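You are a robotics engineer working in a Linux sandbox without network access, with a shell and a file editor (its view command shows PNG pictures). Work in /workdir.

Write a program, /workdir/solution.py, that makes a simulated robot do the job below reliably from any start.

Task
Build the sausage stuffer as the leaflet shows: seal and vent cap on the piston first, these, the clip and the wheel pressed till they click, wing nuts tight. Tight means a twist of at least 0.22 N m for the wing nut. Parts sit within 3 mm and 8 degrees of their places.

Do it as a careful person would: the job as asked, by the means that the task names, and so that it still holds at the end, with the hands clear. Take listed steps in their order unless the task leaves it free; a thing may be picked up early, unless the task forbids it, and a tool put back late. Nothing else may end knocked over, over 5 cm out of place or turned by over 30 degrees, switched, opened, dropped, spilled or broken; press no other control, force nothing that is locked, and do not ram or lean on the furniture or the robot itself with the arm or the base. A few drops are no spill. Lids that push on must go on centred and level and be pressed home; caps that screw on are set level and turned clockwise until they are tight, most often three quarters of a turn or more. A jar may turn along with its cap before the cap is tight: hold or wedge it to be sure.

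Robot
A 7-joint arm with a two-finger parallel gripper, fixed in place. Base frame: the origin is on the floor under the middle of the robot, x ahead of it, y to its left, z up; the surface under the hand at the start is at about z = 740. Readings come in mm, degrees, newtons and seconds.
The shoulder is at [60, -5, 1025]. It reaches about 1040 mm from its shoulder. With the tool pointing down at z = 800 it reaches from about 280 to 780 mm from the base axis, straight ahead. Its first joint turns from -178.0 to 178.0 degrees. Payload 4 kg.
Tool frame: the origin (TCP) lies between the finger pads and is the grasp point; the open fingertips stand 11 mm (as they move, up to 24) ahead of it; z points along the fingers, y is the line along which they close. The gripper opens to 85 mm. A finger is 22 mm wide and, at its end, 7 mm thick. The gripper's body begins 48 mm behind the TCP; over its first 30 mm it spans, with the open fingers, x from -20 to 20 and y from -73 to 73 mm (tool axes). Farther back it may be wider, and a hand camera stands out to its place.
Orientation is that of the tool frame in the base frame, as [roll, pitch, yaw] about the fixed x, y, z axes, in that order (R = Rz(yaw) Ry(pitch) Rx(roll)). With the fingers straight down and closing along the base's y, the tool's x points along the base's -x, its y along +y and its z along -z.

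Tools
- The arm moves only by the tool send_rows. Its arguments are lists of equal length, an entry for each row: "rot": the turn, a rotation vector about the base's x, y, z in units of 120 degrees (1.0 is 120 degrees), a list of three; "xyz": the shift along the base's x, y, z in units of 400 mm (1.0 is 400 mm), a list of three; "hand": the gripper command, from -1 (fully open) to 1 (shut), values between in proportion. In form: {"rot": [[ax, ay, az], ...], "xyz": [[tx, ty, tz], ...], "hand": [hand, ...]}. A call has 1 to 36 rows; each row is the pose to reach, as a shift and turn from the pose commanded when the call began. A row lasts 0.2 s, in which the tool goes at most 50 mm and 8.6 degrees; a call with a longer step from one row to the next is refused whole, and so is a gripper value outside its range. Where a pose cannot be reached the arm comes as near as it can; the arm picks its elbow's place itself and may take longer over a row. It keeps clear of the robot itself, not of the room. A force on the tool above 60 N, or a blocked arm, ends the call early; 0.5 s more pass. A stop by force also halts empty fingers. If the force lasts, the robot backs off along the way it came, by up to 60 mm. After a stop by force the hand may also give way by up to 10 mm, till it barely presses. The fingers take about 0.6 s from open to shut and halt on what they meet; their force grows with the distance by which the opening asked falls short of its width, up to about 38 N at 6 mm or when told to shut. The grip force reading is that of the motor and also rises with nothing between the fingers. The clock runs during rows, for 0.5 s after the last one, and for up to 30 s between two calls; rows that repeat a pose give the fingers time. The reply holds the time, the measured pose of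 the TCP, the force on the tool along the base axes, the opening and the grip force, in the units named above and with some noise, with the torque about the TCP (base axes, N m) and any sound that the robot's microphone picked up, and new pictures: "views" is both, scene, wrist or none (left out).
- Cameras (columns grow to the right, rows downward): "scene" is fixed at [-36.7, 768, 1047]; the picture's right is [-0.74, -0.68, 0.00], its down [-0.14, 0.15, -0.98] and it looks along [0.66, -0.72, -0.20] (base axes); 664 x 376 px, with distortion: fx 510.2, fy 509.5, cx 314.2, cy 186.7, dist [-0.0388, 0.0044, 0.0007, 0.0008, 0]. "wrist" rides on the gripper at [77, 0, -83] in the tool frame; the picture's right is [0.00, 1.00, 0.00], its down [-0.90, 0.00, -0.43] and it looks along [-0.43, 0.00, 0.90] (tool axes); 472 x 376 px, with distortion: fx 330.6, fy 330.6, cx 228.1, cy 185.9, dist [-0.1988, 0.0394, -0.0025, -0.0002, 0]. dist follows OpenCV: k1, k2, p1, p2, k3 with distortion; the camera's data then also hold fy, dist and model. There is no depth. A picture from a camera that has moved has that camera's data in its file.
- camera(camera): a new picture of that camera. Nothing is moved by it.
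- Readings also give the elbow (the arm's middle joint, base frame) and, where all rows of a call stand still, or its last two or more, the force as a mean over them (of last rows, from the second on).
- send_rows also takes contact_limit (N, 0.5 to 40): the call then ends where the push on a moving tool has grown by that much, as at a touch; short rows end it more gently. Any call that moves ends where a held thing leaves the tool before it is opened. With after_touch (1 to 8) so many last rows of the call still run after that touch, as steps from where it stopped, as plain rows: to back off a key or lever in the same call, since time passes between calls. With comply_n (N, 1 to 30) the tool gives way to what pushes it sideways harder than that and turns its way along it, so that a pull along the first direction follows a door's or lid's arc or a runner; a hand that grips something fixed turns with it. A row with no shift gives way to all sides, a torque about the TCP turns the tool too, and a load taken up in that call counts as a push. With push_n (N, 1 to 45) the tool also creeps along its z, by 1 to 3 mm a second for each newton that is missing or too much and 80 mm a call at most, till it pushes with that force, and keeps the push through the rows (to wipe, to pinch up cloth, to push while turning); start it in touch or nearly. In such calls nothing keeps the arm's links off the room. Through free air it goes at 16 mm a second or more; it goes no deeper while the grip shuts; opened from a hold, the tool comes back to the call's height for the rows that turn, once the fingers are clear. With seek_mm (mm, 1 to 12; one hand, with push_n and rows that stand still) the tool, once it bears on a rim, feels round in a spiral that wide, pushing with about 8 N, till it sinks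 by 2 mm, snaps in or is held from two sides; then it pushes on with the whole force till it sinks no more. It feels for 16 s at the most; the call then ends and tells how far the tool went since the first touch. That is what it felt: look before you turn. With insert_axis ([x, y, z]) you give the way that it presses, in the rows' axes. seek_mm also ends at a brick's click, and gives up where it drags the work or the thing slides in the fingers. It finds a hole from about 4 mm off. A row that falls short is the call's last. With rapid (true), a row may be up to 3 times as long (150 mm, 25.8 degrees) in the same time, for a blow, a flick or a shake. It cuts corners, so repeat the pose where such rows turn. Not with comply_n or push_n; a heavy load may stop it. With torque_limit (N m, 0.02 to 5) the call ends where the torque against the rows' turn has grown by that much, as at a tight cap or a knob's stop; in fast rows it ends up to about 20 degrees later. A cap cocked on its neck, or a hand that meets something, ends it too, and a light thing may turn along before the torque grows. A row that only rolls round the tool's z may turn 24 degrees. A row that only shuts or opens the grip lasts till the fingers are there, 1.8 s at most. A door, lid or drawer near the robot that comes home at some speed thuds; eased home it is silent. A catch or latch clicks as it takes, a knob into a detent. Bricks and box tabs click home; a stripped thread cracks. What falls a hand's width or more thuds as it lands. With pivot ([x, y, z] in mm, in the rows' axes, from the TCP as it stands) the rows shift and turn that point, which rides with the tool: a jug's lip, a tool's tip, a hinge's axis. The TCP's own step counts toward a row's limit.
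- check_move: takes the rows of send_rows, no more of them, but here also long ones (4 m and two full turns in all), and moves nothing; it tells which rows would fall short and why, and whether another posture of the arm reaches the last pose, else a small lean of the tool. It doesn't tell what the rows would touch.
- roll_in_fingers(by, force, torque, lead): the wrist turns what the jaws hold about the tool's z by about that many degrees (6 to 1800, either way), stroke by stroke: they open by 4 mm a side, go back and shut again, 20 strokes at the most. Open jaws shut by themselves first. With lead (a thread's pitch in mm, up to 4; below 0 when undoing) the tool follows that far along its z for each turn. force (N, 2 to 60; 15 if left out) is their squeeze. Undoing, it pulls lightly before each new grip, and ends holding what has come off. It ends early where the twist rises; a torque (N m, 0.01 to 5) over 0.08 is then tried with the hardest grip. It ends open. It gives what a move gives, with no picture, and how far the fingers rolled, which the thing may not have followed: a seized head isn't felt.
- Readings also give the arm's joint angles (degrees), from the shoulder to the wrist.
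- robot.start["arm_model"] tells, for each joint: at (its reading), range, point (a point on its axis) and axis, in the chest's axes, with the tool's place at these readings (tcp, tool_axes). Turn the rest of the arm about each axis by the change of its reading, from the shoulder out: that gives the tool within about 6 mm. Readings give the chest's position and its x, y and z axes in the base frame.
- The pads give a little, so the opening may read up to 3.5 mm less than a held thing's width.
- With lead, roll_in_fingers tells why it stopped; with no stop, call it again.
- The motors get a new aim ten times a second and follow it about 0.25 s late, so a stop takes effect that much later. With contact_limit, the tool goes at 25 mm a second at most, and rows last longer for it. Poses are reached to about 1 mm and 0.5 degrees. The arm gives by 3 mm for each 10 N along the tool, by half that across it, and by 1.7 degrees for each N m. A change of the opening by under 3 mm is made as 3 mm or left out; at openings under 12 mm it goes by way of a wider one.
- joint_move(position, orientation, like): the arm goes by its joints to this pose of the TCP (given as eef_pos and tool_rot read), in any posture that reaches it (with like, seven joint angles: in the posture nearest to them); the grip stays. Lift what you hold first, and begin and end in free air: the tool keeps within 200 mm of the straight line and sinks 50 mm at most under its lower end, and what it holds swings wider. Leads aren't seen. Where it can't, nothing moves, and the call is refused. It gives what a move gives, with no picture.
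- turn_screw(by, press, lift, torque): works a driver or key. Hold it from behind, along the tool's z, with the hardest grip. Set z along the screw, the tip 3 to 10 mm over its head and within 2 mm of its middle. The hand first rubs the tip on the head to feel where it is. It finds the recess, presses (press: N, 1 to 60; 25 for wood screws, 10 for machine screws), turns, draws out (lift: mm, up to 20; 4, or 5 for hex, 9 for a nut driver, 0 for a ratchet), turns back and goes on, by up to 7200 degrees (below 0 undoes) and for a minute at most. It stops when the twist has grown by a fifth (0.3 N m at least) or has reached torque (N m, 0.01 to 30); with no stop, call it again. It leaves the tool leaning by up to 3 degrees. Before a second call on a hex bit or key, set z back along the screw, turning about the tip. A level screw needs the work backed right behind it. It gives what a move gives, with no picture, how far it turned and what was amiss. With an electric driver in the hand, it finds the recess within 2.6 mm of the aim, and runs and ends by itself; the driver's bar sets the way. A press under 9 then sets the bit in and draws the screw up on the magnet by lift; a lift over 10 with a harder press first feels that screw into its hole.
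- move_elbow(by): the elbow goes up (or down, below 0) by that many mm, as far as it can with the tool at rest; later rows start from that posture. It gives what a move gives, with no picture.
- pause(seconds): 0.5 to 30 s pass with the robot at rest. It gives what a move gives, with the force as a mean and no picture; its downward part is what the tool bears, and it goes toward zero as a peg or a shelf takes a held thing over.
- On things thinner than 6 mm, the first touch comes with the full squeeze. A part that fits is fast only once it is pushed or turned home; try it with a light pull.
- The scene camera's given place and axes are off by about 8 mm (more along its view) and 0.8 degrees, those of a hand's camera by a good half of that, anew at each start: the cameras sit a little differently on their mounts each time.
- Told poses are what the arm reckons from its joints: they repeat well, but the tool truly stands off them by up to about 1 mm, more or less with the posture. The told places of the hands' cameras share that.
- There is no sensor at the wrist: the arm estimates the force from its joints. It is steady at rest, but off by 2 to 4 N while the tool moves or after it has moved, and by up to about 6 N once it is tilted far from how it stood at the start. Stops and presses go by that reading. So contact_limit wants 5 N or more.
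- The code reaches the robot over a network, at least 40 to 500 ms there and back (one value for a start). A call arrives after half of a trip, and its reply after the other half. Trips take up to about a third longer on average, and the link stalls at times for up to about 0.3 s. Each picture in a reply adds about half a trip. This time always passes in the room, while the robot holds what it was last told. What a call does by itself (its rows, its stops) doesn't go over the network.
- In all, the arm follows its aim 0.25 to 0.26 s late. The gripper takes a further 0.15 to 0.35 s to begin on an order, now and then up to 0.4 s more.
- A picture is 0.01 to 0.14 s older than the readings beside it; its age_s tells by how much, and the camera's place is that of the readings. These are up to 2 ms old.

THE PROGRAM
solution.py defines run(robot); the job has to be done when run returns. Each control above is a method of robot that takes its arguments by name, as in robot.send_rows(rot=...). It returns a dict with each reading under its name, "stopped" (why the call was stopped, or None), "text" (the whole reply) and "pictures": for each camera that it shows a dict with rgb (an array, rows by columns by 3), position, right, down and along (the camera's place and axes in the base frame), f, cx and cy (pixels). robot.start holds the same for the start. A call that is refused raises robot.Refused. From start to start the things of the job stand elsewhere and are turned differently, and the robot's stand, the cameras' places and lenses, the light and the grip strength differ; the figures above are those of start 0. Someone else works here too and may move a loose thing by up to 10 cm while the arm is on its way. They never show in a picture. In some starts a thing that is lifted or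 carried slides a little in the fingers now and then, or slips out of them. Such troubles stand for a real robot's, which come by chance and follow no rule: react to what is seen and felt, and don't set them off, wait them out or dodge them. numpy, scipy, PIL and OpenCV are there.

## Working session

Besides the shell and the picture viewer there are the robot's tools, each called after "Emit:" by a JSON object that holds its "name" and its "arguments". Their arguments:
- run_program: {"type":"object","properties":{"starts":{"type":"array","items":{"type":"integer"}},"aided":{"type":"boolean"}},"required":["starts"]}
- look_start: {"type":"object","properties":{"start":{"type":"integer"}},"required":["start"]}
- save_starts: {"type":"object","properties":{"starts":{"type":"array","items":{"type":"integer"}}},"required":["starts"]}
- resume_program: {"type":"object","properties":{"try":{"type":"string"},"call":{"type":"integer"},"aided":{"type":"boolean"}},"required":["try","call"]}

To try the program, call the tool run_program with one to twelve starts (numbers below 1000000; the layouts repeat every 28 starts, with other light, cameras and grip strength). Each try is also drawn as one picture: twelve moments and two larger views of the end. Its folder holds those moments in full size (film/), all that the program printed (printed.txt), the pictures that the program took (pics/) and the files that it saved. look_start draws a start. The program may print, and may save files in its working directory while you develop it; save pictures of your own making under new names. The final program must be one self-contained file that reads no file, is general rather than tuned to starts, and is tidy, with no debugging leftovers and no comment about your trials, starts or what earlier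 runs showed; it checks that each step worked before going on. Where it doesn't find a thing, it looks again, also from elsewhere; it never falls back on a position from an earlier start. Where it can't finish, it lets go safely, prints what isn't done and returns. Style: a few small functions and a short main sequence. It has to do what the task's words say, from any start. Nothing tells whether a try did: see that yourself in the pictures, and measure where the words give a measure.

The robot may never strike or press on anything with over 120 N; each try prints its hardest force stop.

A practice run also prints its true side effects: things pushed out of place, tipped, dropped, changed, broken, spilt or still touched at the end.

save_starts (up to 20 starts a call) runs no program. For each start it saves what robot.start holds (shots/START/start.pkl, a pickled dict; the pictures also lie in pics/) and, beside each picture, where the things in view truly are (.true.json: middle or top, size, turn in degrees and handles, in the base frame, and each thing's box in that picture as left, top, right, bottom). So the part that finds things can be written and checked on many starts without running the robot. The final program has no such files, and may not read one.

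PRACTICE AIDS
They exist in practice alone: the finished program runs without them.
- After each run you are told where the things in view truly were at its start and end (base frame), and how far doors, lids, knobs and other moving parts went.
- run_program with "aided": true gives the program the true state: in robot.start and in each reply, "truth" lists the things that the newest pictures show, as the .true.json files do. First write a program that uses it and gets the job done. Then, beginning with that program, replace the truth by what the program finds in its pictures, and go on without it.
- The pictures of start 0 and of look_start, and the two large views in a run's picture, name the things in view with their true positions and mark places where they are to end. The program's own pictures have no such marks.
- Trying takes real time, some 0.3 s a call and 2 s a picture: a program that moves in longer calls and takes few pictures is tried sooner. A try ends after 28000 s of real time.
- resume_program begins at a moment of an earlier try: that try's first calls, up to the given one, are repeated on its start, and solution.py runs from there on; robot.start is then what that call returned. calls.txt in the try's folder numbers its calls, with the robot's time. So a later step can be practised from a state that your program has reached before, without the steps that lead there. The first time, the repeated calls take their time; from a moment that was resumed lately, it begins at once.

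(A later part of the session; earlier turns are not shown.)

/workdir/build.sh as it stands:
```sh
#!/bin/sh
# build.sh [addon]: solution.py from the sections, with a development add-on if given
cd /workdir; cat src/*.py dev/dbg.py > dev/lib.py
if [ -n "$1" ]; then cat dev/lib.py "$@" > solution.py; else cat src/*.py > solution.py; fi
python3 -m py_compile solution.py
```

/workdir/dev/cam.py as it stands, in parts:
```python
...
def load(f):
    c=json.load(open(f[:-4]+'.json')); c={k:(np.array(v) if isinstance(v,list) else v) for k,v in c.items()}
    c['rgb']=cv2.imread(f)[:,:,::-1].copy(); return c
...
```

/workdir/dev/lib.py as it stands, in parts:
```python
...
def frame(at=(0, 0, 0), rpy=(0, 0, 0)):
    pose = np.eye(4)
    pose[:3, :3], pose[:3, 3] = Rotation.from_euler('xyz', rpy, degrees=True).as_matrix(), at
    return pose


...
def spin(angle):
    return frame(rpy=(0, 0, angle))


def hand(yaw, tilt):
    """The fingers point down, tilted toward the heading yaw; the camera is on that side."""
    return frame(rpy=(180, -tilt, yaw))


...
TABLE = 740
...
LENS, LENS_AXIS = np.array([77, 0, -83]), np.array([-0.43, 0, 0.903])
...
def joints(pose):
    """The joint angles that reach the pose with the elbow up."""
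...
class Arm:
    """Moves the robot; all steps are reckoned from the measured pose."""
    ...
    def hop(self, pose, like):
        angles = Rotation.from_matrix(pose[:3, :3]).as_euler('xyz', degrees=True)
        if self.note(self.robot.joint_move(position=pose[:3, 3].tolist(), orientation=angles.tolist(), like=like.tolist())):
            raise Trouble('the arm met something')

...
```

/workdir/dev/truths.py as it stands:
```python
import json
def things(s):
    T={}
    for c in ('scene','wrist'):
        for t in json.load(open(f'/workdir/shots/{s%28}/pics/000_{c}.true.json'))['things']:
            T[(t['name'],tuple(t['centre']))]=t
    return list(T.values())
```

```bash
cd /workdir; ls runs/017_start30 runs/015_start30 shots/0 shots/0/pics; cat runs/015_start30/printed.txt | head -150; cat dev/m.py dev/feas.py embed.sh
```

```text
runs/015_start30:
calls.txt
film
film.png
log.pkl
pics
printed.txt
solution.py
state_1.pkl
state_2.pkl
state_3.pkl
state_4.pkl
state_5.pkl
state_6.pkl
state_7.pkl
v01_findseal.png
v02_preseal.png
v03_liftedseal.png
v04_hoverseal.png
v05_hoverseal.png
v06_afterseal.png
v07_pretamp.png
v08_tamped.png
v09_findventcap.png
v10_preventcap.png
v11_liftedventcap.png
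v12_hoverventcap.png
v13_afterventcap.png
v14_pretamp.png
v15_tamped.png
v16_findbarrel.png
v17_prebarrel.png
v18_liftedbarrel.png
v19_hoverbarrel.png
v20_afterbarrel.png
v21_findnozzle.png
v22_prenozzle.png
v23_liftednozzle.png
v24_hovernozzle.png
v25_afternozzle.png
v26_findclip.png
v27_preclip.png
v28_liftedclip.png
v29_hoverclip.png
v30_afterclip.png
v31_findpiston.png
v32_prepiston.png
v33_liftedpiston.png
v34_hoverpiston.png
v35_afterpiston.png
v36_findcrosshead.png
v37_precrosshead.png
v38_liftedcrosshead.png
v39_hovercrosshead.png
v40_aftercrosshead.png

runs/017_start30:
calls.txt
film
film.png
log.pkl
pics
printed.txt
solution.py
v01_findwingnut.png
v02_prewingnut.png
v03_liftedwingnut.png
v04_hoverwingnut.png
v05_nut.png
v06_findwingnut.png
v07_prewingnut.png
v08_liftedwingnut.png
v09_hoverwingnut.png
v10_nut.png

shots/0:
pics
start.pkl

shots/0/pics:
000_scene.json
000_scene.png
000_scene.true.json
000_wrist.json
000_wrist.png
000_wrist.true.json
calib [579.6 229.1 740.0 | 0.0 0.0 -89.2] [-1.67  4.03  3.27 -0.23 -0.06  0.35] 0.654086318466728
find seal [463.0 414.3 740.0 | 0.0 0.0 158.6] vs truth [0.  0.3 0.  0.  0.  4.6] match 0.63
plan seal 12 15 0.9894419428509799
pre seal [-0.5  0.   0.   0.   0.   1.1] match 0.73
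at t 59.2 [438.8, 439.3, 766.7] [179.7, -49.9, 24.8] F [1.3, 2.5, -0.3] T [0.05, 0.05, -0.11] gap 25.5 gf 0.0  
   err [-0.6 -0.2 -0.1 -0.2  0.  -0.2]
gripped t 60.8 [439.0, 439.3, 766.9] [179.7, -49.9, 24.8] F [1.5, 2.6, 0.4] T [0.0, 0.1, -0.12] gap 5.4 gf 42.7  {'mean force': [1.46, 2.56, 0.24]}
lifted t 61.7 [439.5, 439.4, 796.8] [179.7, -49.9, 24.8] F [1.8, 2.1, 1.3] T [0.0, 0.27, 0.02] gap 5.4 gf 43.0  
inhand seal [-1.   0.1  1.6 -0.1 -0.6 -0.1] match 0.67
   true {'name': 'piston seal', 'centre': [462.0, 414.0, 775.0], 'yaw': 152.0, 'tilt': 0, 'foot_top_z': [770.0, 780.0]}
   est [462.8 414.1 768.2 | 0.7 -0.3 159.5]
inhand seal [-0.8 -0.  -0.6 -0.1  1.7 -0.1] match 0.68
   true {'name': 'piston seal', 'centre': [664.0, -61.0, 922.0], 'yaw': 102.0, 'tilt': 1, 'foot_top_z': [916.0, 927.0]}
   est [664.4 -61.2 915.3 | -0.8 1.3 109.9]
host [-0.1  0.4  0.   0.   0.  -0. ] match 0.54
inhand seal [ 0.2 -0.  -0.1 -0.1 -0.2 -0.2] match 0.66
   true {'name': 'piston seal', 'centre': [664.0, -60.0, 781.0], 'yaw': 102.0, 'tilt': 1, 'foot_top_z': [775.0, 786.0]}
   est [664.5 -60.5 774.3 | 0.4 -0.2 110.0]
host [ 0.6  0.1  0.   0.   0.  -0. ] match 0.71
  e [ 0.3  0.1  5.6 -0.3  0.1  0.1] F [-0.4, 1.0, 1.7] 42.7 5.4  
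lowered t 78.2 [670.3, -26.5, 783.2] [-179.8, -49.1, -25.0] F [-0.4, 1.0, 1.7] T [-0.02, 0.06, -0.04] gap 5.4 gf 42.7  
  e [ 0.3  0.1  5.6 -0.3  0.1  0.1] free [-0.1  1.   1.8]
  e [ 0.4  0.1  5.1 -0.3  0.1 -0. ] F [-1.3, 1.29, 5.05] 42.3 5.4  
   true {'name': 'stuffer piston', 'centre': [665.0, -61.0, 822.0], 'yaw': -70.0, 'tilt': 0, 'foot_top_z': [740.0, 904.0]}
   true {'name': 'piston seal', 'centre': [665.0, -60.0, 761.0], 'yaw': 102.0, 'tilt': 1, 'foot_top_z': [756.0, 766.0]}
  e [ 0.4  0.1  5.1 -0.3  0.1 -0. ] F [-0.48, 1.13, 4.27] 42.7 5.4  
released t 82.1 [670.3, -26.2, 782.7] [-179.8, -49.3, -25.0] F [0.6, 1.3, 4.9] T [0.08, 0.13, 0.11] gap 18.0 gf 0.0  {'mean force': [0.14, 1.21, 4.7]}
   true {'name': 'stuffer piston', 'centre': [663.0, -66.0, 822.0], 'yaw': -70.0, 'tilt': 0, 'foot_top_z': [740.0, 904.0]}
   true {'name': 'piston seal', 'centre': [663.0, -66.0, 755.0], 'yaw': 102.0, 'tilt': 0, 'foot_top_z': [750.0, 760.0]}
host [-0.5 -0.4  0.   0.   0.   0.2] match 0.19
   true {'name': 'stuffer piston', 'centre': [663.0, -66.0, 822.0], 'yaw': -70.0, 'tilt': 0, 'foot_top_z': [740.0, 904.0]}
   true {'name': 'piston seal', 'centre': [663.0, -66.0, 755.0], 'yaw': 102.0, 'tilt': 0, 'foot_top_z': [750.0, 760.0]}
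  e [ 0.5  0.  -0.1 -0.2 -0.2 -0.1] F [0.3, 2.4, 5.8] 0.9 59.5  
  e [ 1.4 -0.5 -0.7 -0.6 -0.6 -0.3] F [-1.97, 1.82, 12.71] 2.2 59.8  
  e [ 1.8 -0.7 -1.1 -0.9 -0.9 -0.3] F [-4.09, 1.94, 17.26] 4.7 60.5  
  e [ 1.8 -0.9 -1.4 -1.2 -1.3 -0.3] F [-4.19, 2.0, 21.9] 5.9 61.2  
  e [ 1.9 -1.1 -1.8 -1.5 -1.6 -0.4] F [-4.81, 2.77, 24.99] 7.6 61.5  
  e [ 1.8 -1.2 -2.3 -1.7 -2.4 -0.2] F [-5.48, 2.26, 31.0] 10.7 61.5  
  e [ 1.7 -1.2 -2.5 -1.8 -2.6 -0.3] F [-6.09, 3.43, 34.95] 12.1 61.9  
  e [ 1.4 -1.  -2.  -1.6 -2.3 -0.1] F [-1.51, 2.62, 25.46] 8.6 61.2  
  e [ 1.  -0.4 -1.4 -1.2 -1.9  0.1] F [0.75, 1.42, 15.9] 3.5 59.5  
  e [ 0.2  0.  -0.5 -0.6 -1.3  0.3] F [2.04, 2.13, 8.74] 1.1 59.2  
  e [-1.5  0.  -0.2 -0.5 -0.9  0.2] F [1.88, 1.32, 5.73] 0.3 59.2  stopped in row 3: the held thing left th
  e [-1.7  0.2  1.9 -0.4 -0.9  0.2] F [1.04, 1.49, 0.59] 0.0 58.8  
  e [-1.1  0.1  0.6 -0.4 -0.8  0.2] F [1.7, 3.59, 0.42] 0.0 58.8  
  e [-1.   0.1  0.1 -0.5 -0.9  0.2] F [1.02, 2.64, 1.94] 0.1 58.8  
   true {'name': 'stuffer piston', 'centre': [661.0, -66.0, 822.0], 'yaw': -69.0, 'tilt': 0, 'foot_top_z': [740.0, 904.0]}
   true {'name': 'piston seal', 'centre': [661.0, -66.0, 755.0], 'yaw': 103.0, 'tilt': 0, 'foot_top_z': [750.0, 760.0]}
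STATE seal 117.3
solution.py:630: UserWarning: Gimbal lock detected. Setting third angle to zero since it is not possible to uniquely determine all angles.
  self.find(part); room=self.room(part)
find vent cap [352.4 60.5 746.3 | 93.9 -90.0 0.0] vs truth [ 1.1 -0.5  0.   0.  -0.  -1.1] match 0.69
plan vent cap 22 1 1.315623480688704
pre vent cap [-0.9 -2.2  0.  -0.   0.   0.3] match 0.58
at t 140.3 [354.1, 37.5, 767.2] [-179.9, 42.0, -85.5] F [2.6, 2.6, -1.4] T [-0.03, 0.19, 0.35] gap 32.6 gf 0.1  
   err [ 1.2  0.   0.8  0.  -0.1  0.3]
gripped t 141.8 [354.1, 37.5, 767.2] [179.6, 42.3, -85.8] F [1.5, 2.6, -0.7] T [-0.11, 0.04, 0.26] gap 12.9 gf 34.4  {'mean force': [1.72, 2.56, -0.81]}
lifted t 142.8 [353.6, 37.6, 796.8] [179.4, 41.8, -86.1] F [2.5, 3.2, -1.4] T [-0.2, 0.2, 0.3] gap 12.9 gf 34.6  
inhand vent cap [ 0.2 -0.  -0.1  0.1 -1.   0.1] match 0.43
   true {'name': 'vent cap', 'centre': [352.0, 53.0, 776.0], 'yaw': 128.0, 'tilt': 87, 'foot_top_z': [769.0, 783.0]}
   est [351.9 58.5 776.9 | 149.9 -89.1 -55.7]
inhand vent cap [ 0.1 -0.1  0.4  0.2  0.2 -0.1] match 0.42
   true {'name': 'vent cap', 'centre': [672.0, -77.0, 783.0], 'yaw': -97.0, 'tilt': 4, 'foot_top_z': [774.0, 792.0]}
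   est [671.5 -78.3 776.5 | -0.3 0.5 -99.5]
host [ 0.4  0.1  0.   0.   0.  -0. ] match 0.19
  e [ 0.1  0.2  8.4  0.  -0.1 -0.3] F [1.5, 4.1, -0.4] 34.0 12.9  stopped in row 7: the force on the tool 
lowered t 161.6 [668.8, -99.1, 789.2] [179.5, -48.8, 80.0] F [1.5, 4.1, -0.4] T [-0.07, 0.04, 0.18] gap 12.9 gf 34.0 stopped in row 7: the force on the tool changed by as much as was asked; the commanded pose now lies on the row's line, as far along as the tool got {'stopped in row 7': "the force on the tool changed by as much as was asked; the commanded pose now lies on the row's line, as far along as the tool got"}
  e [ 0.1  0.2  8.4  0.  -0.1 -0.3] free [ 3.   4.3 -1.6]
  e [ 0.   0.2  8.1  0.2 -0.3 -0.2] F [1.69, 4.94, 1.79] 34.1 12.9  
   true {'name': 'stuffer piston', 'centre': [661.0, -66.0, 822.0], 'yaw': -70.0, 'tilt': 0, 'foot_top_z': [740.0, 904.0]}
   true {'name': 'vent cap', 'centre': [673.0, -78.0, 775.0], 'yaw': -98.0, 'tilt': 4, 'foot_top_z': [766.0, 783.0]}
  e [-0.9 -0.3  8.3 -0.  -0.2 -0.3] F [2.48, 2.78, 0.44] 34.7 12.9  
released t 165.9 [667.8, -99.6, 789.2] [179.4, -48.8, 80.1] F [2.1, 2.3, -0.5] T [-0.01, 0.07, 0.28] gap 24.8 gf 0.0  {'mean force': [2.24, 2.33, -0.26]}
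   true {'name': 'stuffer piston', 'centre': [660.0, -66.0, 822.0], 'yaw': -71.0, 'tilt': 0, 'foot_top_z': [740.0, 904.0]}
   true {'name': 'vent cap', 'centre': [675.0, -61.0, 766.0], 'yaw': -3.0, 'tilt': 90, 'foot_top_z': [758.0, 773.0]}
host [-0.2  0.3  0.   0.   0.   0. ] match 0.23
   true {'name': 'stuffer piston', 'centre': [659.0, -64.0, 822.0], 'yaw': -71.0, 'tilt': 0, 'foot_top_z': [740.0, 904.0]}
   true {'name': 'vent cap', 'centre': [674.0, -60.0, 766.0], 'yaw': -4.0, 'tilt': 90, 'foot_top_z': [758.0, 773.0]}
  e [-0.6 -0.3 -2.6  0.   0.   0. ] F [3.6, 4.1, -0.9] 36.5 0.0  
  e [-0.5 -0.5 -6.7  0.   0.   0. ] F [2.07, 3.56, -0.94] 36.4 0.0  
  e [-0.4 -0.3 -9.6  0.1 -0.  -0. ] F [2.49, 4.17, 1.59] 36.1 0.0  
  e [  0.5   0.8 -11.    0.3  -0.2   0. ] F [4.04, 5.29, 5.24] 36.4 0.0  
  e [  1.5   1.8 -12.4   0.4  -0.3   0.1] F [4.65, 7.04, 7.56] 35.8 0.0  
  e [  2.2   0.5 -15.9   0.3  -0.3  -0. ] F [3.38, 5.48, 8.76] 35.9 0.0  
  e [  2.5   0.9 -16.6   0.4  -0.4   0. ] F [1.79, 5.83, 14.21] 36.0 0.0  
  e [  2.7   1.4 -17.1   0.5  -0.6   0.1] F [1.07, 5.34, 19.1] 36.2 0.0  
  e [  2.9   1.3 -17.2   0.6  -0.6   0.2] F [-0.77, 5.59, 24.12] 35.5 0.0  
  e [  2.9   1.3 -17.2   0.7  -0.7   0.1] F [-1.35, 5.1, 29.77] 36.4 0.0  
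  e [  2.9   1.3 -17.2   0.8  -0.8   0.1] F [-2.62, 5.22, 32.74] 34.9 0.0  
  e [  2.9   1.4 -17.2   0.6  -0.8   0.1] F [2.32, 4.43, 25.01] 34.4 0.0  
  e [  2.8   1.5 -17.2   0.4  -0.8  -0. ] F [5.1, 4.5, 16.15] 34.7 0.0  
  e [  1.4   1.7 -17.1   0.2  -0.6  -0.2] F [5.53, 3.82, 7.93] 35.9 0.0  
  e [ -0.3   1.9 -16.9   0.1  -0.1  -0.1] F [3.62, 3.47, 2.17] 35.9 0.0  
  e [ -1.1   2.4 -15.9   0.    0.    0. ] F [3.63, 3.42, -1.51] 36.2 0.0  
   true {'name': 'stuffer piston', 'centre': [654.0, -64.0, 822.0], 'yaw': -72.0, 'tilt': 0, 'foot_top_z': [740.0, 904.0]}
   true {'name': 'vent cap', 'centre': [672.0, -57.0, 766.0], 'yaw': -4.0, 'tilt': 90, 'foot_top_z': [758.0, 773.0]}
STATE vent cap 196.6
find barrel [621.9 476.0 740.0 | 0.0 0.0 -170.3] vs truth [-1.2  0.4  0.   0.   0.  -2.3] match 0.41
plan barrel 0 50 1.2692272428364628
pre barrel [ 0.5 -0.3  0.   0.   0.   0.4] match 0.36
at t 218.8 [623.1, 476.2, 844.7] [180.0, -30.0, 10.3] F [1.3, 1.9, 3.1] T [-0.15, 0.47, 0.08] gap 84.7 gf 0.1  
   err [0.2 0.3 0.4 0.  0.  0.2]
gripped t 220.7 [623.0, 476.4, 844.8] [-179.9, -30.0, 9.8] F [0.6, 2.7, 2.4] T [-0.19, 0.21, -0.16] gap 77.9 gf 35.2  {'mean force': [0.98, 2.51, 2.37]}
lifted t 221.7 [623.2, 476.3, 874.7] [-179.8, -30.0, 9.7] F [1.8, 2.6, 0.2] T [-0.23, 0.31, -0.16] gap 77.9 gf 35.5  
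inhand barrel [ 2.2 -0.  -1.8 -0.4 -0.7 -0.5] match 0.35
   true {'name': 'stuffer barrel', 'centre': [622.0, 482.0, 828.0], 'yaw': -168.0, 'tilt': 0, 'foot_top_z': [770.0, 885.0]}
   est [622.5 475.3 773.0 | 0.5 -0.7 -170.0]
inhand barrel [-0.1 -0.1 -0.2 -0.   0.   0. ] match 0.42
   true {'name': 'stuffer barrel', 'centre': [574.0, 229.0, 855.0], 'yaw': -87.0, 'tilt': 1, 'foot_top_z': [797.0, 913.0]}
   est [579.8 228.5 800.7 | 0.1 0.0 -89.2]
host [-0.2  0.   0.   0.   0.  -0.2] match 0.51
  e [ 0.   0.1  3.5 -0.2 -0.3  0.2] F [2.2, 1.7, 1.3] 35.8 77.9  stopped in row 24: the force on the tool
lowered t 242.6 [579.6, 228.9, 859.1] [-179.6, -30.5, 90.4] F [2.2, 1.7, 1.3] T [-0.47, -0.03, 0.25] gap 77.9 gf 35.8 stopped in row 24: the force on the tool changed by as much as was asked; the commanded pose now lies on the row's line, as far along as the tool got {'stopped in row 24': "the force on the tool changed by as much as was asked; the commanded pose now lies on the row's line, as far along as the tool got"}
  e [ 0.   0.1  3.5 -0.2 -0.3  0.2] free [ 2.8  1.5 -2.4]
  e [ 0.3  0.4  3.5  0.  -0.3 -0.2] F [0.67, 1.24, 7.72] 35.6 77.9  
   true {'name': 'stuffer stand', 'centre': [570.0, 229.0, 824.0], 'yaw': -89.0, 'tilt': 0, 'foot_top_z': [740.0, 909.0]}
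   true {'name': 'stuffer barrel', 'centre': [574.0, 230.0, 812.0], 'yaw': -87.0, 'tilt': 0, 'foot_top_z': [754.0, 869.0]}
  e [-0.6 -0.7  4.8 -0.1 -0.3 -0.3] F [4.81, 0.98, -1.18] 35.5 77.9  
released t 246.8 [578.9, 227.7, 860.8] [-179.0, -30.8, 89.9] F [2.6, 2.0, 0.4] T [-0.26, 0.22, 0.17] gap 85.3 gf 0.0  {'mean force': [2.96, 1.64, -0.12]}
   true {'name': 'stuffer stand', 'centre': [570.0, 229.0, 824.0], 'yaw': -89.0, 'tilt': 0, 'foot_top_z': [740.0, 909.0]}
   true {'name': 'stuffer barrel', 'centre': [573.0, 229.0, 811.0], 'yaw': -87.0, 'tilt': 0, 'foot_top_z': [754.0, 869.0]}
STATE barrel 247.9
find nozzle [463.2 315.2 755.7 | 8.0 0.0 -60.5] vs truth [ 0.  -0.6  0.  -0.  -0.  -0.5] match 0.78
plan nozzle 0 0 1.1297124214627605
pre nozzle [ 0.1 -0.1  0.   0.   0.  -0.1] match 0.80
at t 269.7 [433.0, 297.5, 768.7] [-179.9, -25.2, 29.6] F [0.8, 2.1, -0.4] T [-0.1, -0.03, -0.17] gap 37.7 gf 0.0  
   err [ 0.3 -0.3 -0.6  0.2 -0.1  0.2]
gripped t 271.8 [433.1, 297.5, 768.8] [-179.8, -25.3, 29.6] F [1.4, 2.6, 0.5] T [-0.19, 0.1, -0.14] gap 18.0 gf 32.5  {'mean force': [1.21, 2.48, 0.35]}
lifted t 272.8 [433.0, 297.4, 799.1] [-179.8, -25.3, 29.6] F [2.0, 2.8, 0.9] T [-0.21, 0.24, -0.05] gap 18.0 gf 31.9  
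inhand nozzle [-0.5 -0.1  0.1  0.2 -0.3  0.4] match 0.71
   true {'name': 'stuffing nozzle', 'centre': [434.0, 298.0, 782.0], 'yaw': -61.0, 'tilt': 8, 'foot_top_z': [761.0, 802.0]}
   est [463.2 314.7 785.2 | 8.0 0.6 -60.6]
inhand nozzle [ 0.   0.1 -0.3 -0.5  0.7 -0.1] match 0.67
   true {'name': 'stuffing nozzle', 'centre': [492.0, 229.0, 815.0], 'yaw': -89.0, 'tilt': 1, 'foot_top_z': [799.0, 832.0]}
   est [526.9 228.9 814.7 | 0.4 -0.7 -89.4]
host [ 0.2 -0.3  0.   0.   0.   0.2] match 0.52
  e [ 0.   0.8 -0.8  0.3 -0.1 -0.1] F [-0.6, -0.8, 4.6] 32.5 18.0  
lowered t 287.3 [494.0, 228.4, 789.6] [-179.5, -16.7, 0.9] F [-0.6, -0.8, 4.6] T [0.06, -0.12, -0.03] gap 18.0 gf 32.5  
  e [ 0.   0.8 -0.8  0.3 -0.1 -0.1] free [-1.   0.1  1.5]
  e [ 0.   0.9 -1.1  0.4 -0.5 -0.2] F [-2.25, -0.38, 10.79] 32.6 18.0  
   true {'name': 'stuffer stand', 'centre': [570.0, 229.0, 824.0], 'yaw': -89.0, 'tilt': 0, 'foot_top_z': [740.0, 909.0]}
   true {'name': 'stuffing nozzle', 'centre': [492.0, 229.0, 772.0], 'yaw': -89.0, 'tilt': 1, 'foot_top_z': [755.0, 788.0]}
  e [ 0.   0.7 -0.9  0.4 -0.1 -0.1] F [-0.09, 1.16, 3.15] 32.1 18.0  
released t 291.2 [493.7, 228.1, 788.8] [-179.8, -16.4, 1.1] F [-0.4, 1.6, 1.6] T [-0.07, -0.01, 0.03] gap 29.6 gf 0.1  {'mean force': [-0.41, 1.51, 2.17]}
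   true {'name': 'stuffer stand', 'centre': [570.0, 229.0, 824.0], 'yaw': -89.0, 'tilt': 0, 'foot_top_z': [740.0, 909.0]}
   true {'name': 'stuffing nozzle', 'centre': [492.0, 228.0, 771.0], 'yaw': -89.0, 'tilt': 2, 'foot_top_z': [754.0, 789.0]}
STATE nozzle 292.4
find clip [345.3 501.0 740.0 | 0.0 0.0 170.2] vs truth [0.3 1.  0.  0.  0.  0.2] match 0.77
plan clip 1 2 0.8164030732462992
pre clip [-0.1 -0.1  0.   0.   0.  -1.6] match 0.50
import sys,cv2,numpy as np
# m.py out cols scale [rot] files...
out,cols,sc=sys.argv[1],int(sys.argv[2]),float(sys.argv[3]); fs=sys.argv[4:]
rot=fs[0]=='rot'
if rot: fs=fs[1:]
ims=[]
for f in fs:
    im=cv2.imread(f)
    if rot: im=im[::-1,::-1].copy()
    im=cv2.resize(im,None,fx=sc,fy=sc,interpolation=cv2.INTER_CUBIC if sc>1 else cv2.INTER_AREA)
    cv2.putText(im,f.split('/')[-1][:-4],(4,16),0,0.5,(0,255,255),1); ims.append(im)
H=max(i.shape[0] for i in ims);W=max(i.shape[1] for i in ims)
ims=[np.pad(i,((0,H-i.shape[0]),(0,W-i.shape[1]),(0,0))) for i in ims]
while len(ims)%cols: ims.append(np.zeros_like(ims[0]))
cv2.imwrite(out,np.vstack([np.hstack(ims[i:i+cols]) for i in range(0,len(ims),cols)]))
from lib import *
from truths import things
import sys
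for s in map(int,sys.argv[1:]):
    T=things(s); P=true_poses(T); C=true_clutter(T)
    S=P[STAND]; d=lambda p:norm(p[:2]-SHOULDER[:2])
    far=max(d(put(S,(x,0,0))) for x in(62,-62)); need=max(0,far-665,d(S[:3,3])-635)
    u=(SHOULDER-S[:3,3])*[1,1,0]; u/=norm(u); S=P[STAND]=frame(u*need)@S
    out=[]
    for p in KIT[1:]:
        if p not in P: out.append(p.name+'?'); continue
        goal=P[p.host]@p.seat
        rest={k:v for k,v in P.items() if k is not p and not (p is PISTON and k in(SEAL,CAP))}
        R=Room(C,rest); o=lambda g:min(85,g.width+14)
        ld=lambda g:put(inv(g.pose),p.mesh.corners)
        a=[R.cost(P[p]@g.pose,o(g),ld(g)) for g in p.grips]
        b=[min(R.cost(up(goal,p.short)@spin(360*k/p.turns)@g.pose,min(85,g.width+8),ld(g)) for k in range(p.turns)) for g in p.grips]
        c=np.min(np.add(a,b)+[g.cost for g in p.grips])
        out.append('%s %s'%(p.name[-4:], '%.1f'%c if np.isfinite(c) else ('PICK' if not np.isfinite(min(a)) else '')+('SEAT' if not np.isfinite(min(b)) else '')+'!!'))
        P[p]=goal
        if p is PISTON: P[SEAL]=goal@SEAL.seat; P[CAP]=goal@CAP.seat
    print(s,'slide %.0f'%need,' '.join(out),flush=True)
#!/bin/sh
python3 -c "print('BLOB=%r'%open('$1','rb').read())" > /workdir/dev/blob.py
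```

View /workdir/start0/pics/000_scene.png

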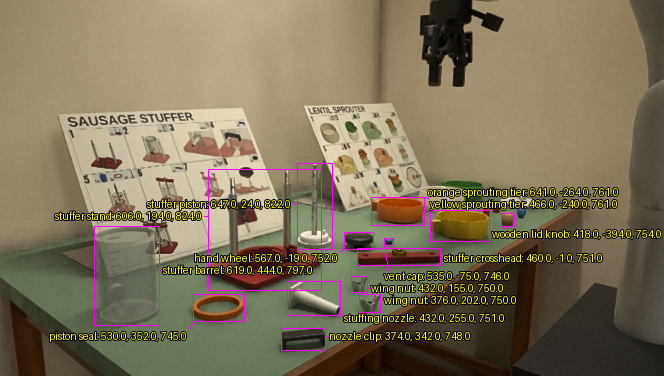

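View /workdir/start0/pics/000_wrist.png

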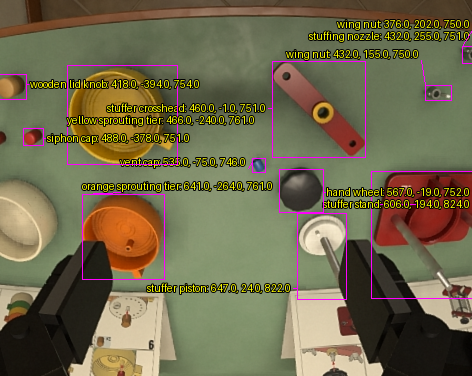

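```bash
cd /workdir; R=runs/015_start30; python3 dev/m.py tmp/a.png 3 0.66 $R/v05_hoverseal.png $R/v06_afterseal.png $R/v07_pretamp.png $R/v10_preventcap.png $R/v12_hoverventcap.png $R/v14_pretamp.png; python3 - <<'E'
import pickle,glob,numpy as np,json
for s in range(28):
    d=pickle.load(open(f'/workdir/shots/{s}/start.pkl','rb'))
    T=json.load(open(f'/workdir/shots/{s}/pics/000_scene.true.json'))
    T=T if isinstance(T,list) else T.get('things',T)
    z=[t['foot_top_z'][0] for t in T if 'stand' in t['name']]
    print(s,d['eef_pos'],d['tool_rot'],d['chest position'],z,np.round(d['pictures']['scene']['position']))
E
```

```text
0 [444.7, -117.1, 1067.4] [180.0, 0.0, -179.9] [-0.2, -0.2, 1024.8] [740.0] [ -37.  768. 1047.]
1 [304.2, 363.2, 1076.5] [179.9, 0.0, -180.0] [0.1, 0.1, 1024.7] [740.0] [ 303.  948. 1182.]
2 [507.6, -194.4, 1046.2] [180.0, 0.0, -180.0] [-0.1, -0.1, 1024.9] [740.0] [-299. 1067. 1135.]
3 [475.9, 39.0, 1027.0] [180.0, 0.0, -180.0] [0.1, 0.0, 1025.0] [740.0] [ 209. 1076. 1145.]
4 [436.5, -101.2, 1086.5] [-180.0, 0.0, -180.0] [0.0, 0.2, 1025.0] [740.0] [ 197. -487. 1279.]
5 [161.9, 339.6, 1097.4] [180.0, 0.0, 180.0] [-0.1, -0.0, 1024.8] [740.0] [ 270. -520. 1158.]
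6 [111.6, 446.0, 1032.0] [179.9, 0.1, -179.9] [0.0, 0.1, 1024.6] [740.0] [ -78.  980. 1114.]
7 [476.1, -49.9, 1064.8] [179.9, 0.1, 179.8] [-0.0, 0.1, 1024.8] [740.0] [ 208.  979. 1239.]
8 [338.9, 311.2, 1086.0] [-180.0, 0.0, -179.9] [0.1, 0.0, 1024.6] [740.0] [ 173. 1051. 1118.]
9 [234.2, 395.9, 1089.2] [179.9, 0.0, -180.0] [-0.0, 0.0, 1024.9] [740.0] [ 177. -338. 1239.]
10 [315.2, 333.4, 1046.4] [-180.0, 0.0, 180.0] [0.0, 0.1, 1024.6] [740.0] [ 275. 1332. 1337.]
11 [515.4, 169.5, 1017.1] [-180.0, 0.0, -180.0] [-0.2, -0.1, 1024.8] [740.0] [ 110. -584. 1096.]
12 [191.8, 461.3, 993.9] [180.0, 0.0, 180.0] [0.1, -0.1, 1024.8] [740.0] [ 118. -334. 1235.]
13 [500.5, 128.6, 1036.2] [-179.9, 0.1, -180.0] [0.0, -0.2, 1024.8] [740.0] [ 238. -288. 1218.]
14 [419.2, 188.9, 1059.8] [180.0, 0.0, 180.0] [0.0, 0.1, 1024.6] [740.0] [ 198. -309. 1187.]
15 [459.4, -22.5, 1083.8] [-180.0, 0.0, 180.0] [0.1, -0.0, 1024.7] [740.0] [  46. -345. 1167.]
16 [277.7, 334.3, 1014.7] [-180.0, 0.0, -179.9] [0.1, -0.2, 1024.8] [740.0] [ -51.  881. 1244.]
17 [443.4, 121.0, 1097.7] [179.9, -0.1, 179.9] [-0.1, -0.1, 1024.7] [740.0] [ 266. -586. 1162.]
18 [395.1, 154.5, 1009.7] [180.0, 0.1, 180.0] [0.1, 0.1, 1024.9] [740.0] [ -62.  929. 1243.]
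19 [430.1, 161.8, 1044.9] [179.8, 0.0, 180.0] [0.0, 0.1, 1024.7] [740.0] [ -42.  940. 1209.]
20 [437.5, -277.4, 1055.4] [180.0, 0.0, -180.0] [0.0, 0.0, 1024.6] [740.0] [  37. -574. 1113.]
21 [215.4, 418.1, 1081.8] [179.9, -0.1, 180.0] [-0.1, -0.2, 1024.8] [740.0] [ 232. -424. 1161.]
22 [427.5, -32.8, 1094.5] [180.0, 0.1, 180.0] [-0.2, -0.1, 1024.9] [740.0] [ 279. 1106. 1129.]
23 [494.9, 34.8, 999.7] [180.0, 0.1, 180.0] [0.0, 0.1, 1024.9] [740.0] [ 210. 1063. 1093.]
24 [347.7, 301.1, 1011.7] [180.0, 0.0, -180.0] [-0.2, 0.2, 1024.9] [740.0] [ 315. -533. 1069.]
25 [309.2, 340.8, 1004.3] [-180.0, 0.1, 180.0] [0.1, 0.1, 1024.7] [740.0] [ 122. 1270. 1172.]
26 [270.7, 318.8, 1024.1] [-180.0, 0.0, 180.0] [-0.1, -0.1, 1024.8] [740.0] [  97. -430. 1122.]
27 [103.4, 448.0, 995.1] [180.0, 0.0, -180.0] [0.1, 0.1, 1024.8] [740.0] [ 207. -343. 1265.]
```

View /workdir/tmp/a.png

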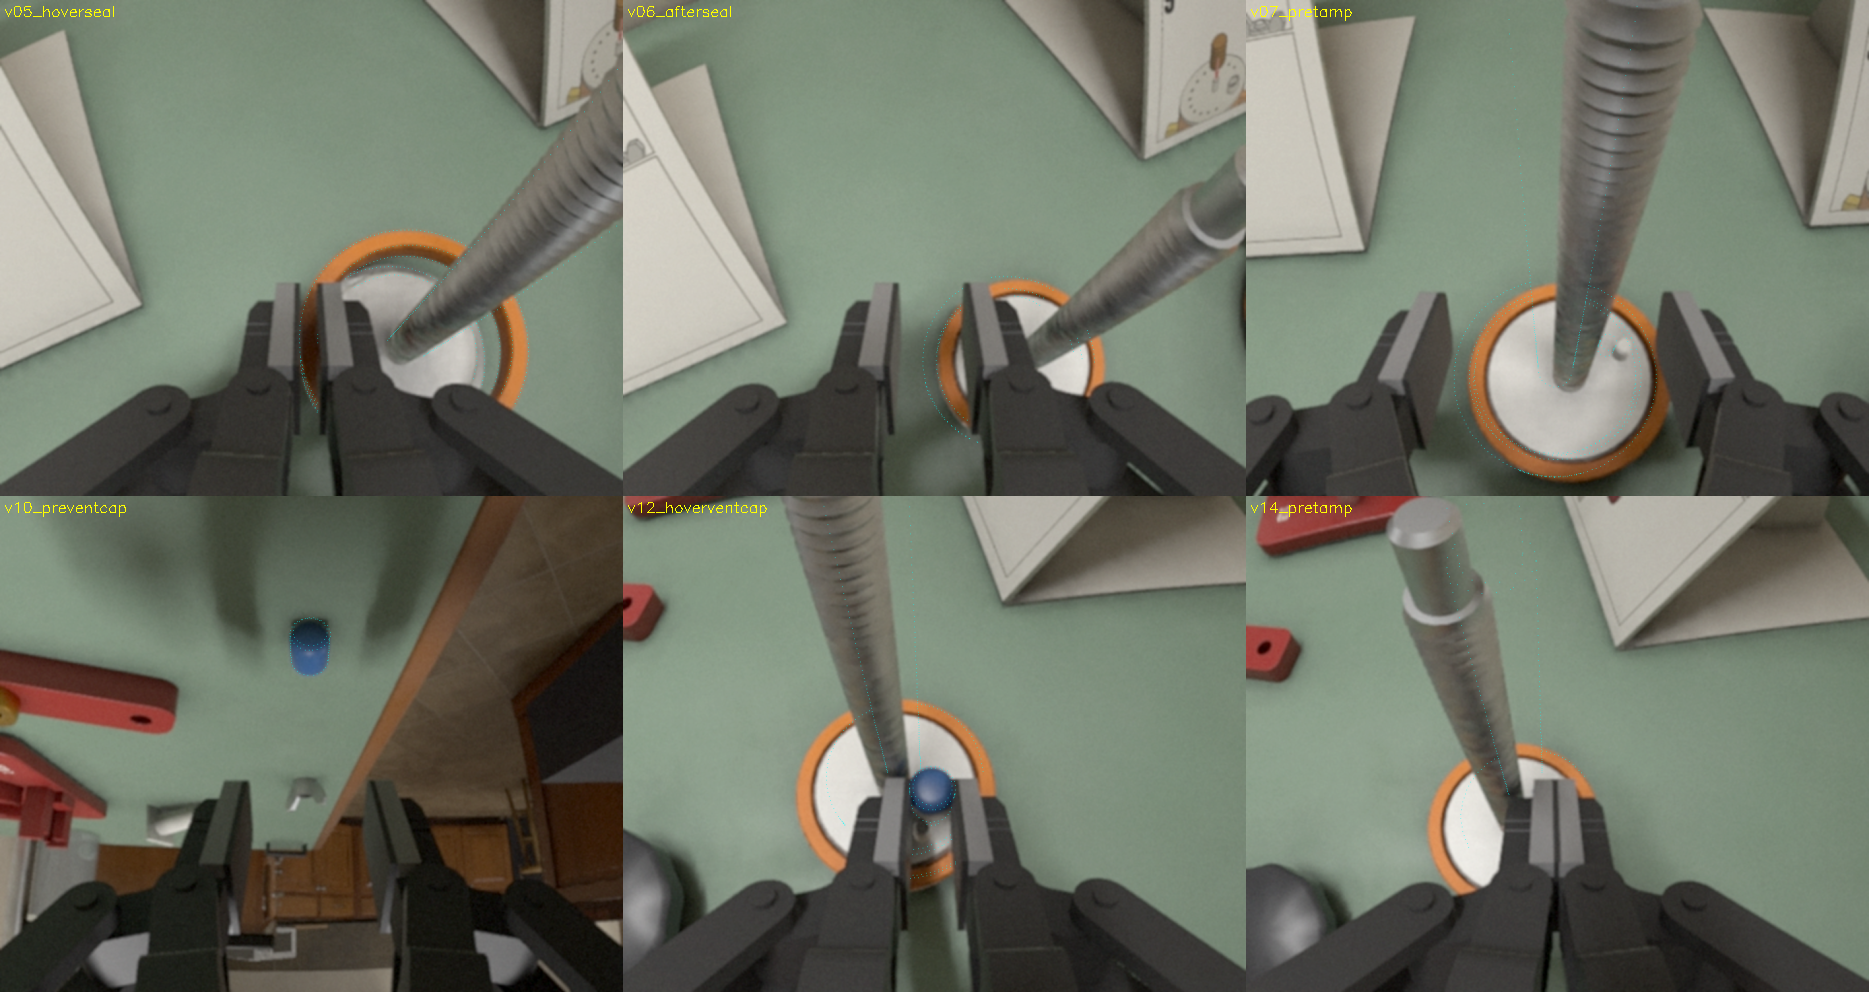

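```bash
cd /workdir; cat > dev/s1.py <<'E'

def run(robot):
    arm=Arm(robot); out=[]
    for r,az in [(420,-15),(420,15),(420,45),(420,75),(680,65),(680,45),(680,25),(680,5),(680,-15)]:
        pose=frame((60,0,TABLE))@spin(az)@frame((r,0,0))@hand(0,25)@frame(-LENS-LENS_AXIS*430)
        arm.hop(pose,joints(pose))
        o=robot.camera(camera='wrist')
        out.append(dict(pic=o['pictures']['wrist'],tool=arm.pose,gap=arm.gap,truth=o['truth']))
    pickle.dump(dict(shots=out,truth=robot.start['truth']),open('survey.pkl','wb'))
E
./build.sh dev/s1.py
```

```text
(no output)
```

Emit:
{"name": "run_program", "arguments": {"starts": [28,29,31], "aided": true}}

```text
start 28: the program ran to its end; ended at 29 s after 18 calls; force stops 0; side effects: none; picture: runs/018_start28/film.png
truly, at the start (base frame, mm): stuffer stand middle [606.0, 194.0, 824.0], turned -89.0 degrees; stuffer barrel middle [619.0, 444.0, 797.0], turned 85.0 degrees; stuffing nozzle middle [432.0, 255.0, 751.0], turned -78.0 degrees; stuffer piston middle [647.0, 24.0, 822.0], turned -140.0 degrees; stuffer crosshead middle [460.0, -1.0, 751.0], turned -132.0 degrees; nozzle clip middle [374.0, 342.0, 748.0], turned 55.0 degrees; piston seal middle [530.0, 352.0, 745.0], turned -66.0 degrees; vent cap middle [535.0, -75.0, 746.0], turned -151.0 degrees; wing nut middle [432.0, 155.0, 750.0], turned 88.0 degrees; wing nut middle [376.0, 202.0, 750.0], turned -103.0 degrees; hand wheel middle [567.0, -19.0, 752.0], turned 125.0 degrees; yellow sprouting tier middle [466.0, -240.0, 761.0], turned 61.0 degrees
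truly, at the end (base frame, mm): stuffer stand middle [606.0, 194.0, 824.0], turned -89.0 degrees; stuffer barrel middle [619.0, 444.0, 797.0], turned 85.0 degrees; stuffing nozzle middle [432.0, 255.0, 751.0], turned -78.0 degrees; stuffer piston middle [647.0, 24.0, 822.0], turned -140.0 degrees; stuffer crosshead middle [460.0, -1.0, 751.0], turned -132.0 degrees; nozzle clip middle [374.0, 342.0, 748.0], turned 55.0 degrees; piston seal middle [530.0, 352.0, 745.0], turned -66.0 degrees; vent cap middle [535.0, -75.0, 746.0], turned -151.0 degrees; wing nut middle [432.0, 155.0, 750.0], turned 88.0 degrees; wing nut middle [376.0, 202.0, 750.0], turned -103.0 degrees; hand wheel middle [567.0, -19.0, 752.0], turned 125.0 degrees; orange sprouting tier middle [641.0, -264.0, 761.0], turned 11.0 degrees; yellow sprouting tier middle [466.0, -240.0, 761.0], turned 61.0 degrees; leaflet middle [863.0, -432.0, 873.0], turned -89.0 degrees; sprouter catch bowl middle [614.0, -436.0, 765.0], turned -89.0 degrees

start 29: the program ran to its end; ended at 27 s after 18 calls; force stops 0; side effects: none; picture: runs/018_start29/film.png
truly, at the start (base frame, mm): stuffer stand middle [688.0, 218.0, 824.0], turned -69.0 degrees; stuffer barrel middle [750.0, 424.0, 797.0], turned 149.0 degrees; stuffing nozzle middle [506.0, 274.0, 751.0], turned -87.0 degrees; stuffer piston middle [718.0, 34.0, 822.0], turned -149.0 degrees; stuffer crosshead middle [532.0, 83.0, 751.0], turned -153.0 degrees; nozzle clip middle [464.0, 339.0, 748.0], turned -99.0 degrees; piston seal middle [587.0, 456.0, 745.0], turned 134.0 degrees; vent cap middle [780.0, -46.0, 746.0], turned 12.0 degrees; wing nut middle [478.0, 147.0, 750.0], turned -74.0 degrees; wing nut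 middle [436.0, -52.0, 750.0], turned -23.0 degrees; hand wheel middle [604.0, -2.0, 752.0], turned 9.0 degrees
truly, at the end (base frame, mm): stuffer stand middle [688.0, 218.0, 824.0], turned -69.0 degrees; stuffer barrel middle [750.0, 424.0, 797.0], turned 149.0 degrees; stuffing nozzle middle [506.0, 274.0, 751.0], turned -87.0 degrees; stuffer piston middle [718.0, 34.0, 822.0], turned -149.0 degrees; stuffer crosshead middle [532.0, 83.0, 751.0], turned -153.0 degrees; nozzle clip middle [464.0, 339.0, 748.0], turned -99.0 degrees; piston seal middle [587.0, 456.0, 745.0], turned 134.0 degrees; vent cap middle [780.0, -46.0, 746.0], turned 12.0 degrees; wing nut middle [478.0, 147.0, 750.0], turned -74.0 degrees; wing nut middle [436.0, -52.0, 750.0], turned -23.0 degrees; hand wheel middle [604.0, -2.0, 752.0], turned 9.0 degrees; orange sprouting tier middle [712.0, -264.0, 761.0], turned 11.0 degrees; yellow sprouting tier middle [537.0, -240.0, 761.0], turned 61.0 degrees; siphon cap middle [559.0, -378.0, 751.0], turned -89.0 degrees; sprouter catch bowl middle [685.0, -436.0, 765.0], turned -89.0 degrees; wooden lid knob middle [489.0, -394.0, 754.0], turned -89.0 degrees

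start 31: the program ran to its end; ended at 27 s after 18 calls; force stops 0; side effects: none; picture: runs/018_start31/film.png
truly, at the start (base frame, mm): stuffer stand middle [606.0, 264.0, 824.0], turned -89.0 degrees; stuffer barrel middle [588.0, 437.0, 797.0], turned -29.0 degrees; stuffing nozzle middle [459.0, 368.0, 751.0], turned -95.0 degrees; stuffer piston middle [658.0, 76.0, 822.0], turned -151.0 degrees; stuffer crosshead middle [503.0, 89.0, 751.0], turned 54.0 degrees; nozzle clip middle [673.0, 508.0, 748.0], turned -167.0 degrees; piston seal middle [411.0, 469.0, 745.0], turned -8.0 degrees; vent cap middle [386.0, -56.0, 746.0], turned 164.0 degrees; wing nut middle [378.0, 223.0, 750.0], turned -104.0 degrees; wing nut middle [412.0, 167.0, 750.0], turned 107.0 degrees; hand wheel middle [531.0, -10.0, 752.0], turned 39.0 degrees; yellow sprouting tier middle [466.0, -169.0, 761.0], turned 61.0 degrees; orange sprouting tier middle [641.0, -193.0, 761.0], turned 11.0 degrees
truly, at the end (base frame, mm): stuffer stand middle [606.0, 264.0, 824.0], turned -89.0 degrees; stuffer barrel middle [588.0, 437.0, 797.0], turned -29.0 degrees; stuffing nozzle middle [459.0, 368.0, 751.0], turned -95.0 degrees; stuffer piston middle [658.0, 76.0, 822.0], turned -151.0 degrees; stuffer crosshead middle [503.0, 89.0, 751.0], turned 54.0 degrees; nozzle clip middle [673.0, 508.0, 748.0], turned -167.0 degrees; piston seal middle [411.0, 469.0, 745.0], turned -8.0 degrees; vent cap middle [386.0, -56.0, 746.0], turned 164.0 degrees; wing nut middle [378.0, 223.0, 750.0], turned -104.0 degrees; wing nut middle [412.0, 167.0, 750.0], turned 107.0 degrees; hand wheel middle [531.0, -10.0, 752.0], turned 39.0 degrees; orange sprouting tier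 middle [641.0, -193.0, 761.0], turned 11.0 degrees; leaflet middle [863.0, -362.0, 873.0], turned -89.0 degrees; sprouter catch bowl middle [614.0, -365.0, 765.0], turned -89.0 degrees; yellow sprouting tier middle [466.0, -169.0, 761.0], turned 61.0 degrees; siphon cap middle [489.0, -367.0, 751.0], turned -89.0 degrees
```

```bash
cd /workdir; python3 dev/m.py tmp/a.png 3 1.2 runs/018_start29/pics/*wrist.png | head; ls runs/018_start29/pics | head -30; cat runs/018_start29/printed.txt
```

```text
000_scene.json
000_scene.png
000_wrist.json
000_wrist.png
003_wrist.json
003_wrist.png
005_wrist.json
005_wrist.png
007_wrist.json
007_wrist.png
010_wrist.json
010_wrist.png
012_wrist.json
012_wrist.png
015_wrist.json
015_wrist.png
017_wrist.json
017_wrist.png
019_wrist.json
019_wrist.png
022_wrist.json
022_wrist.png
```

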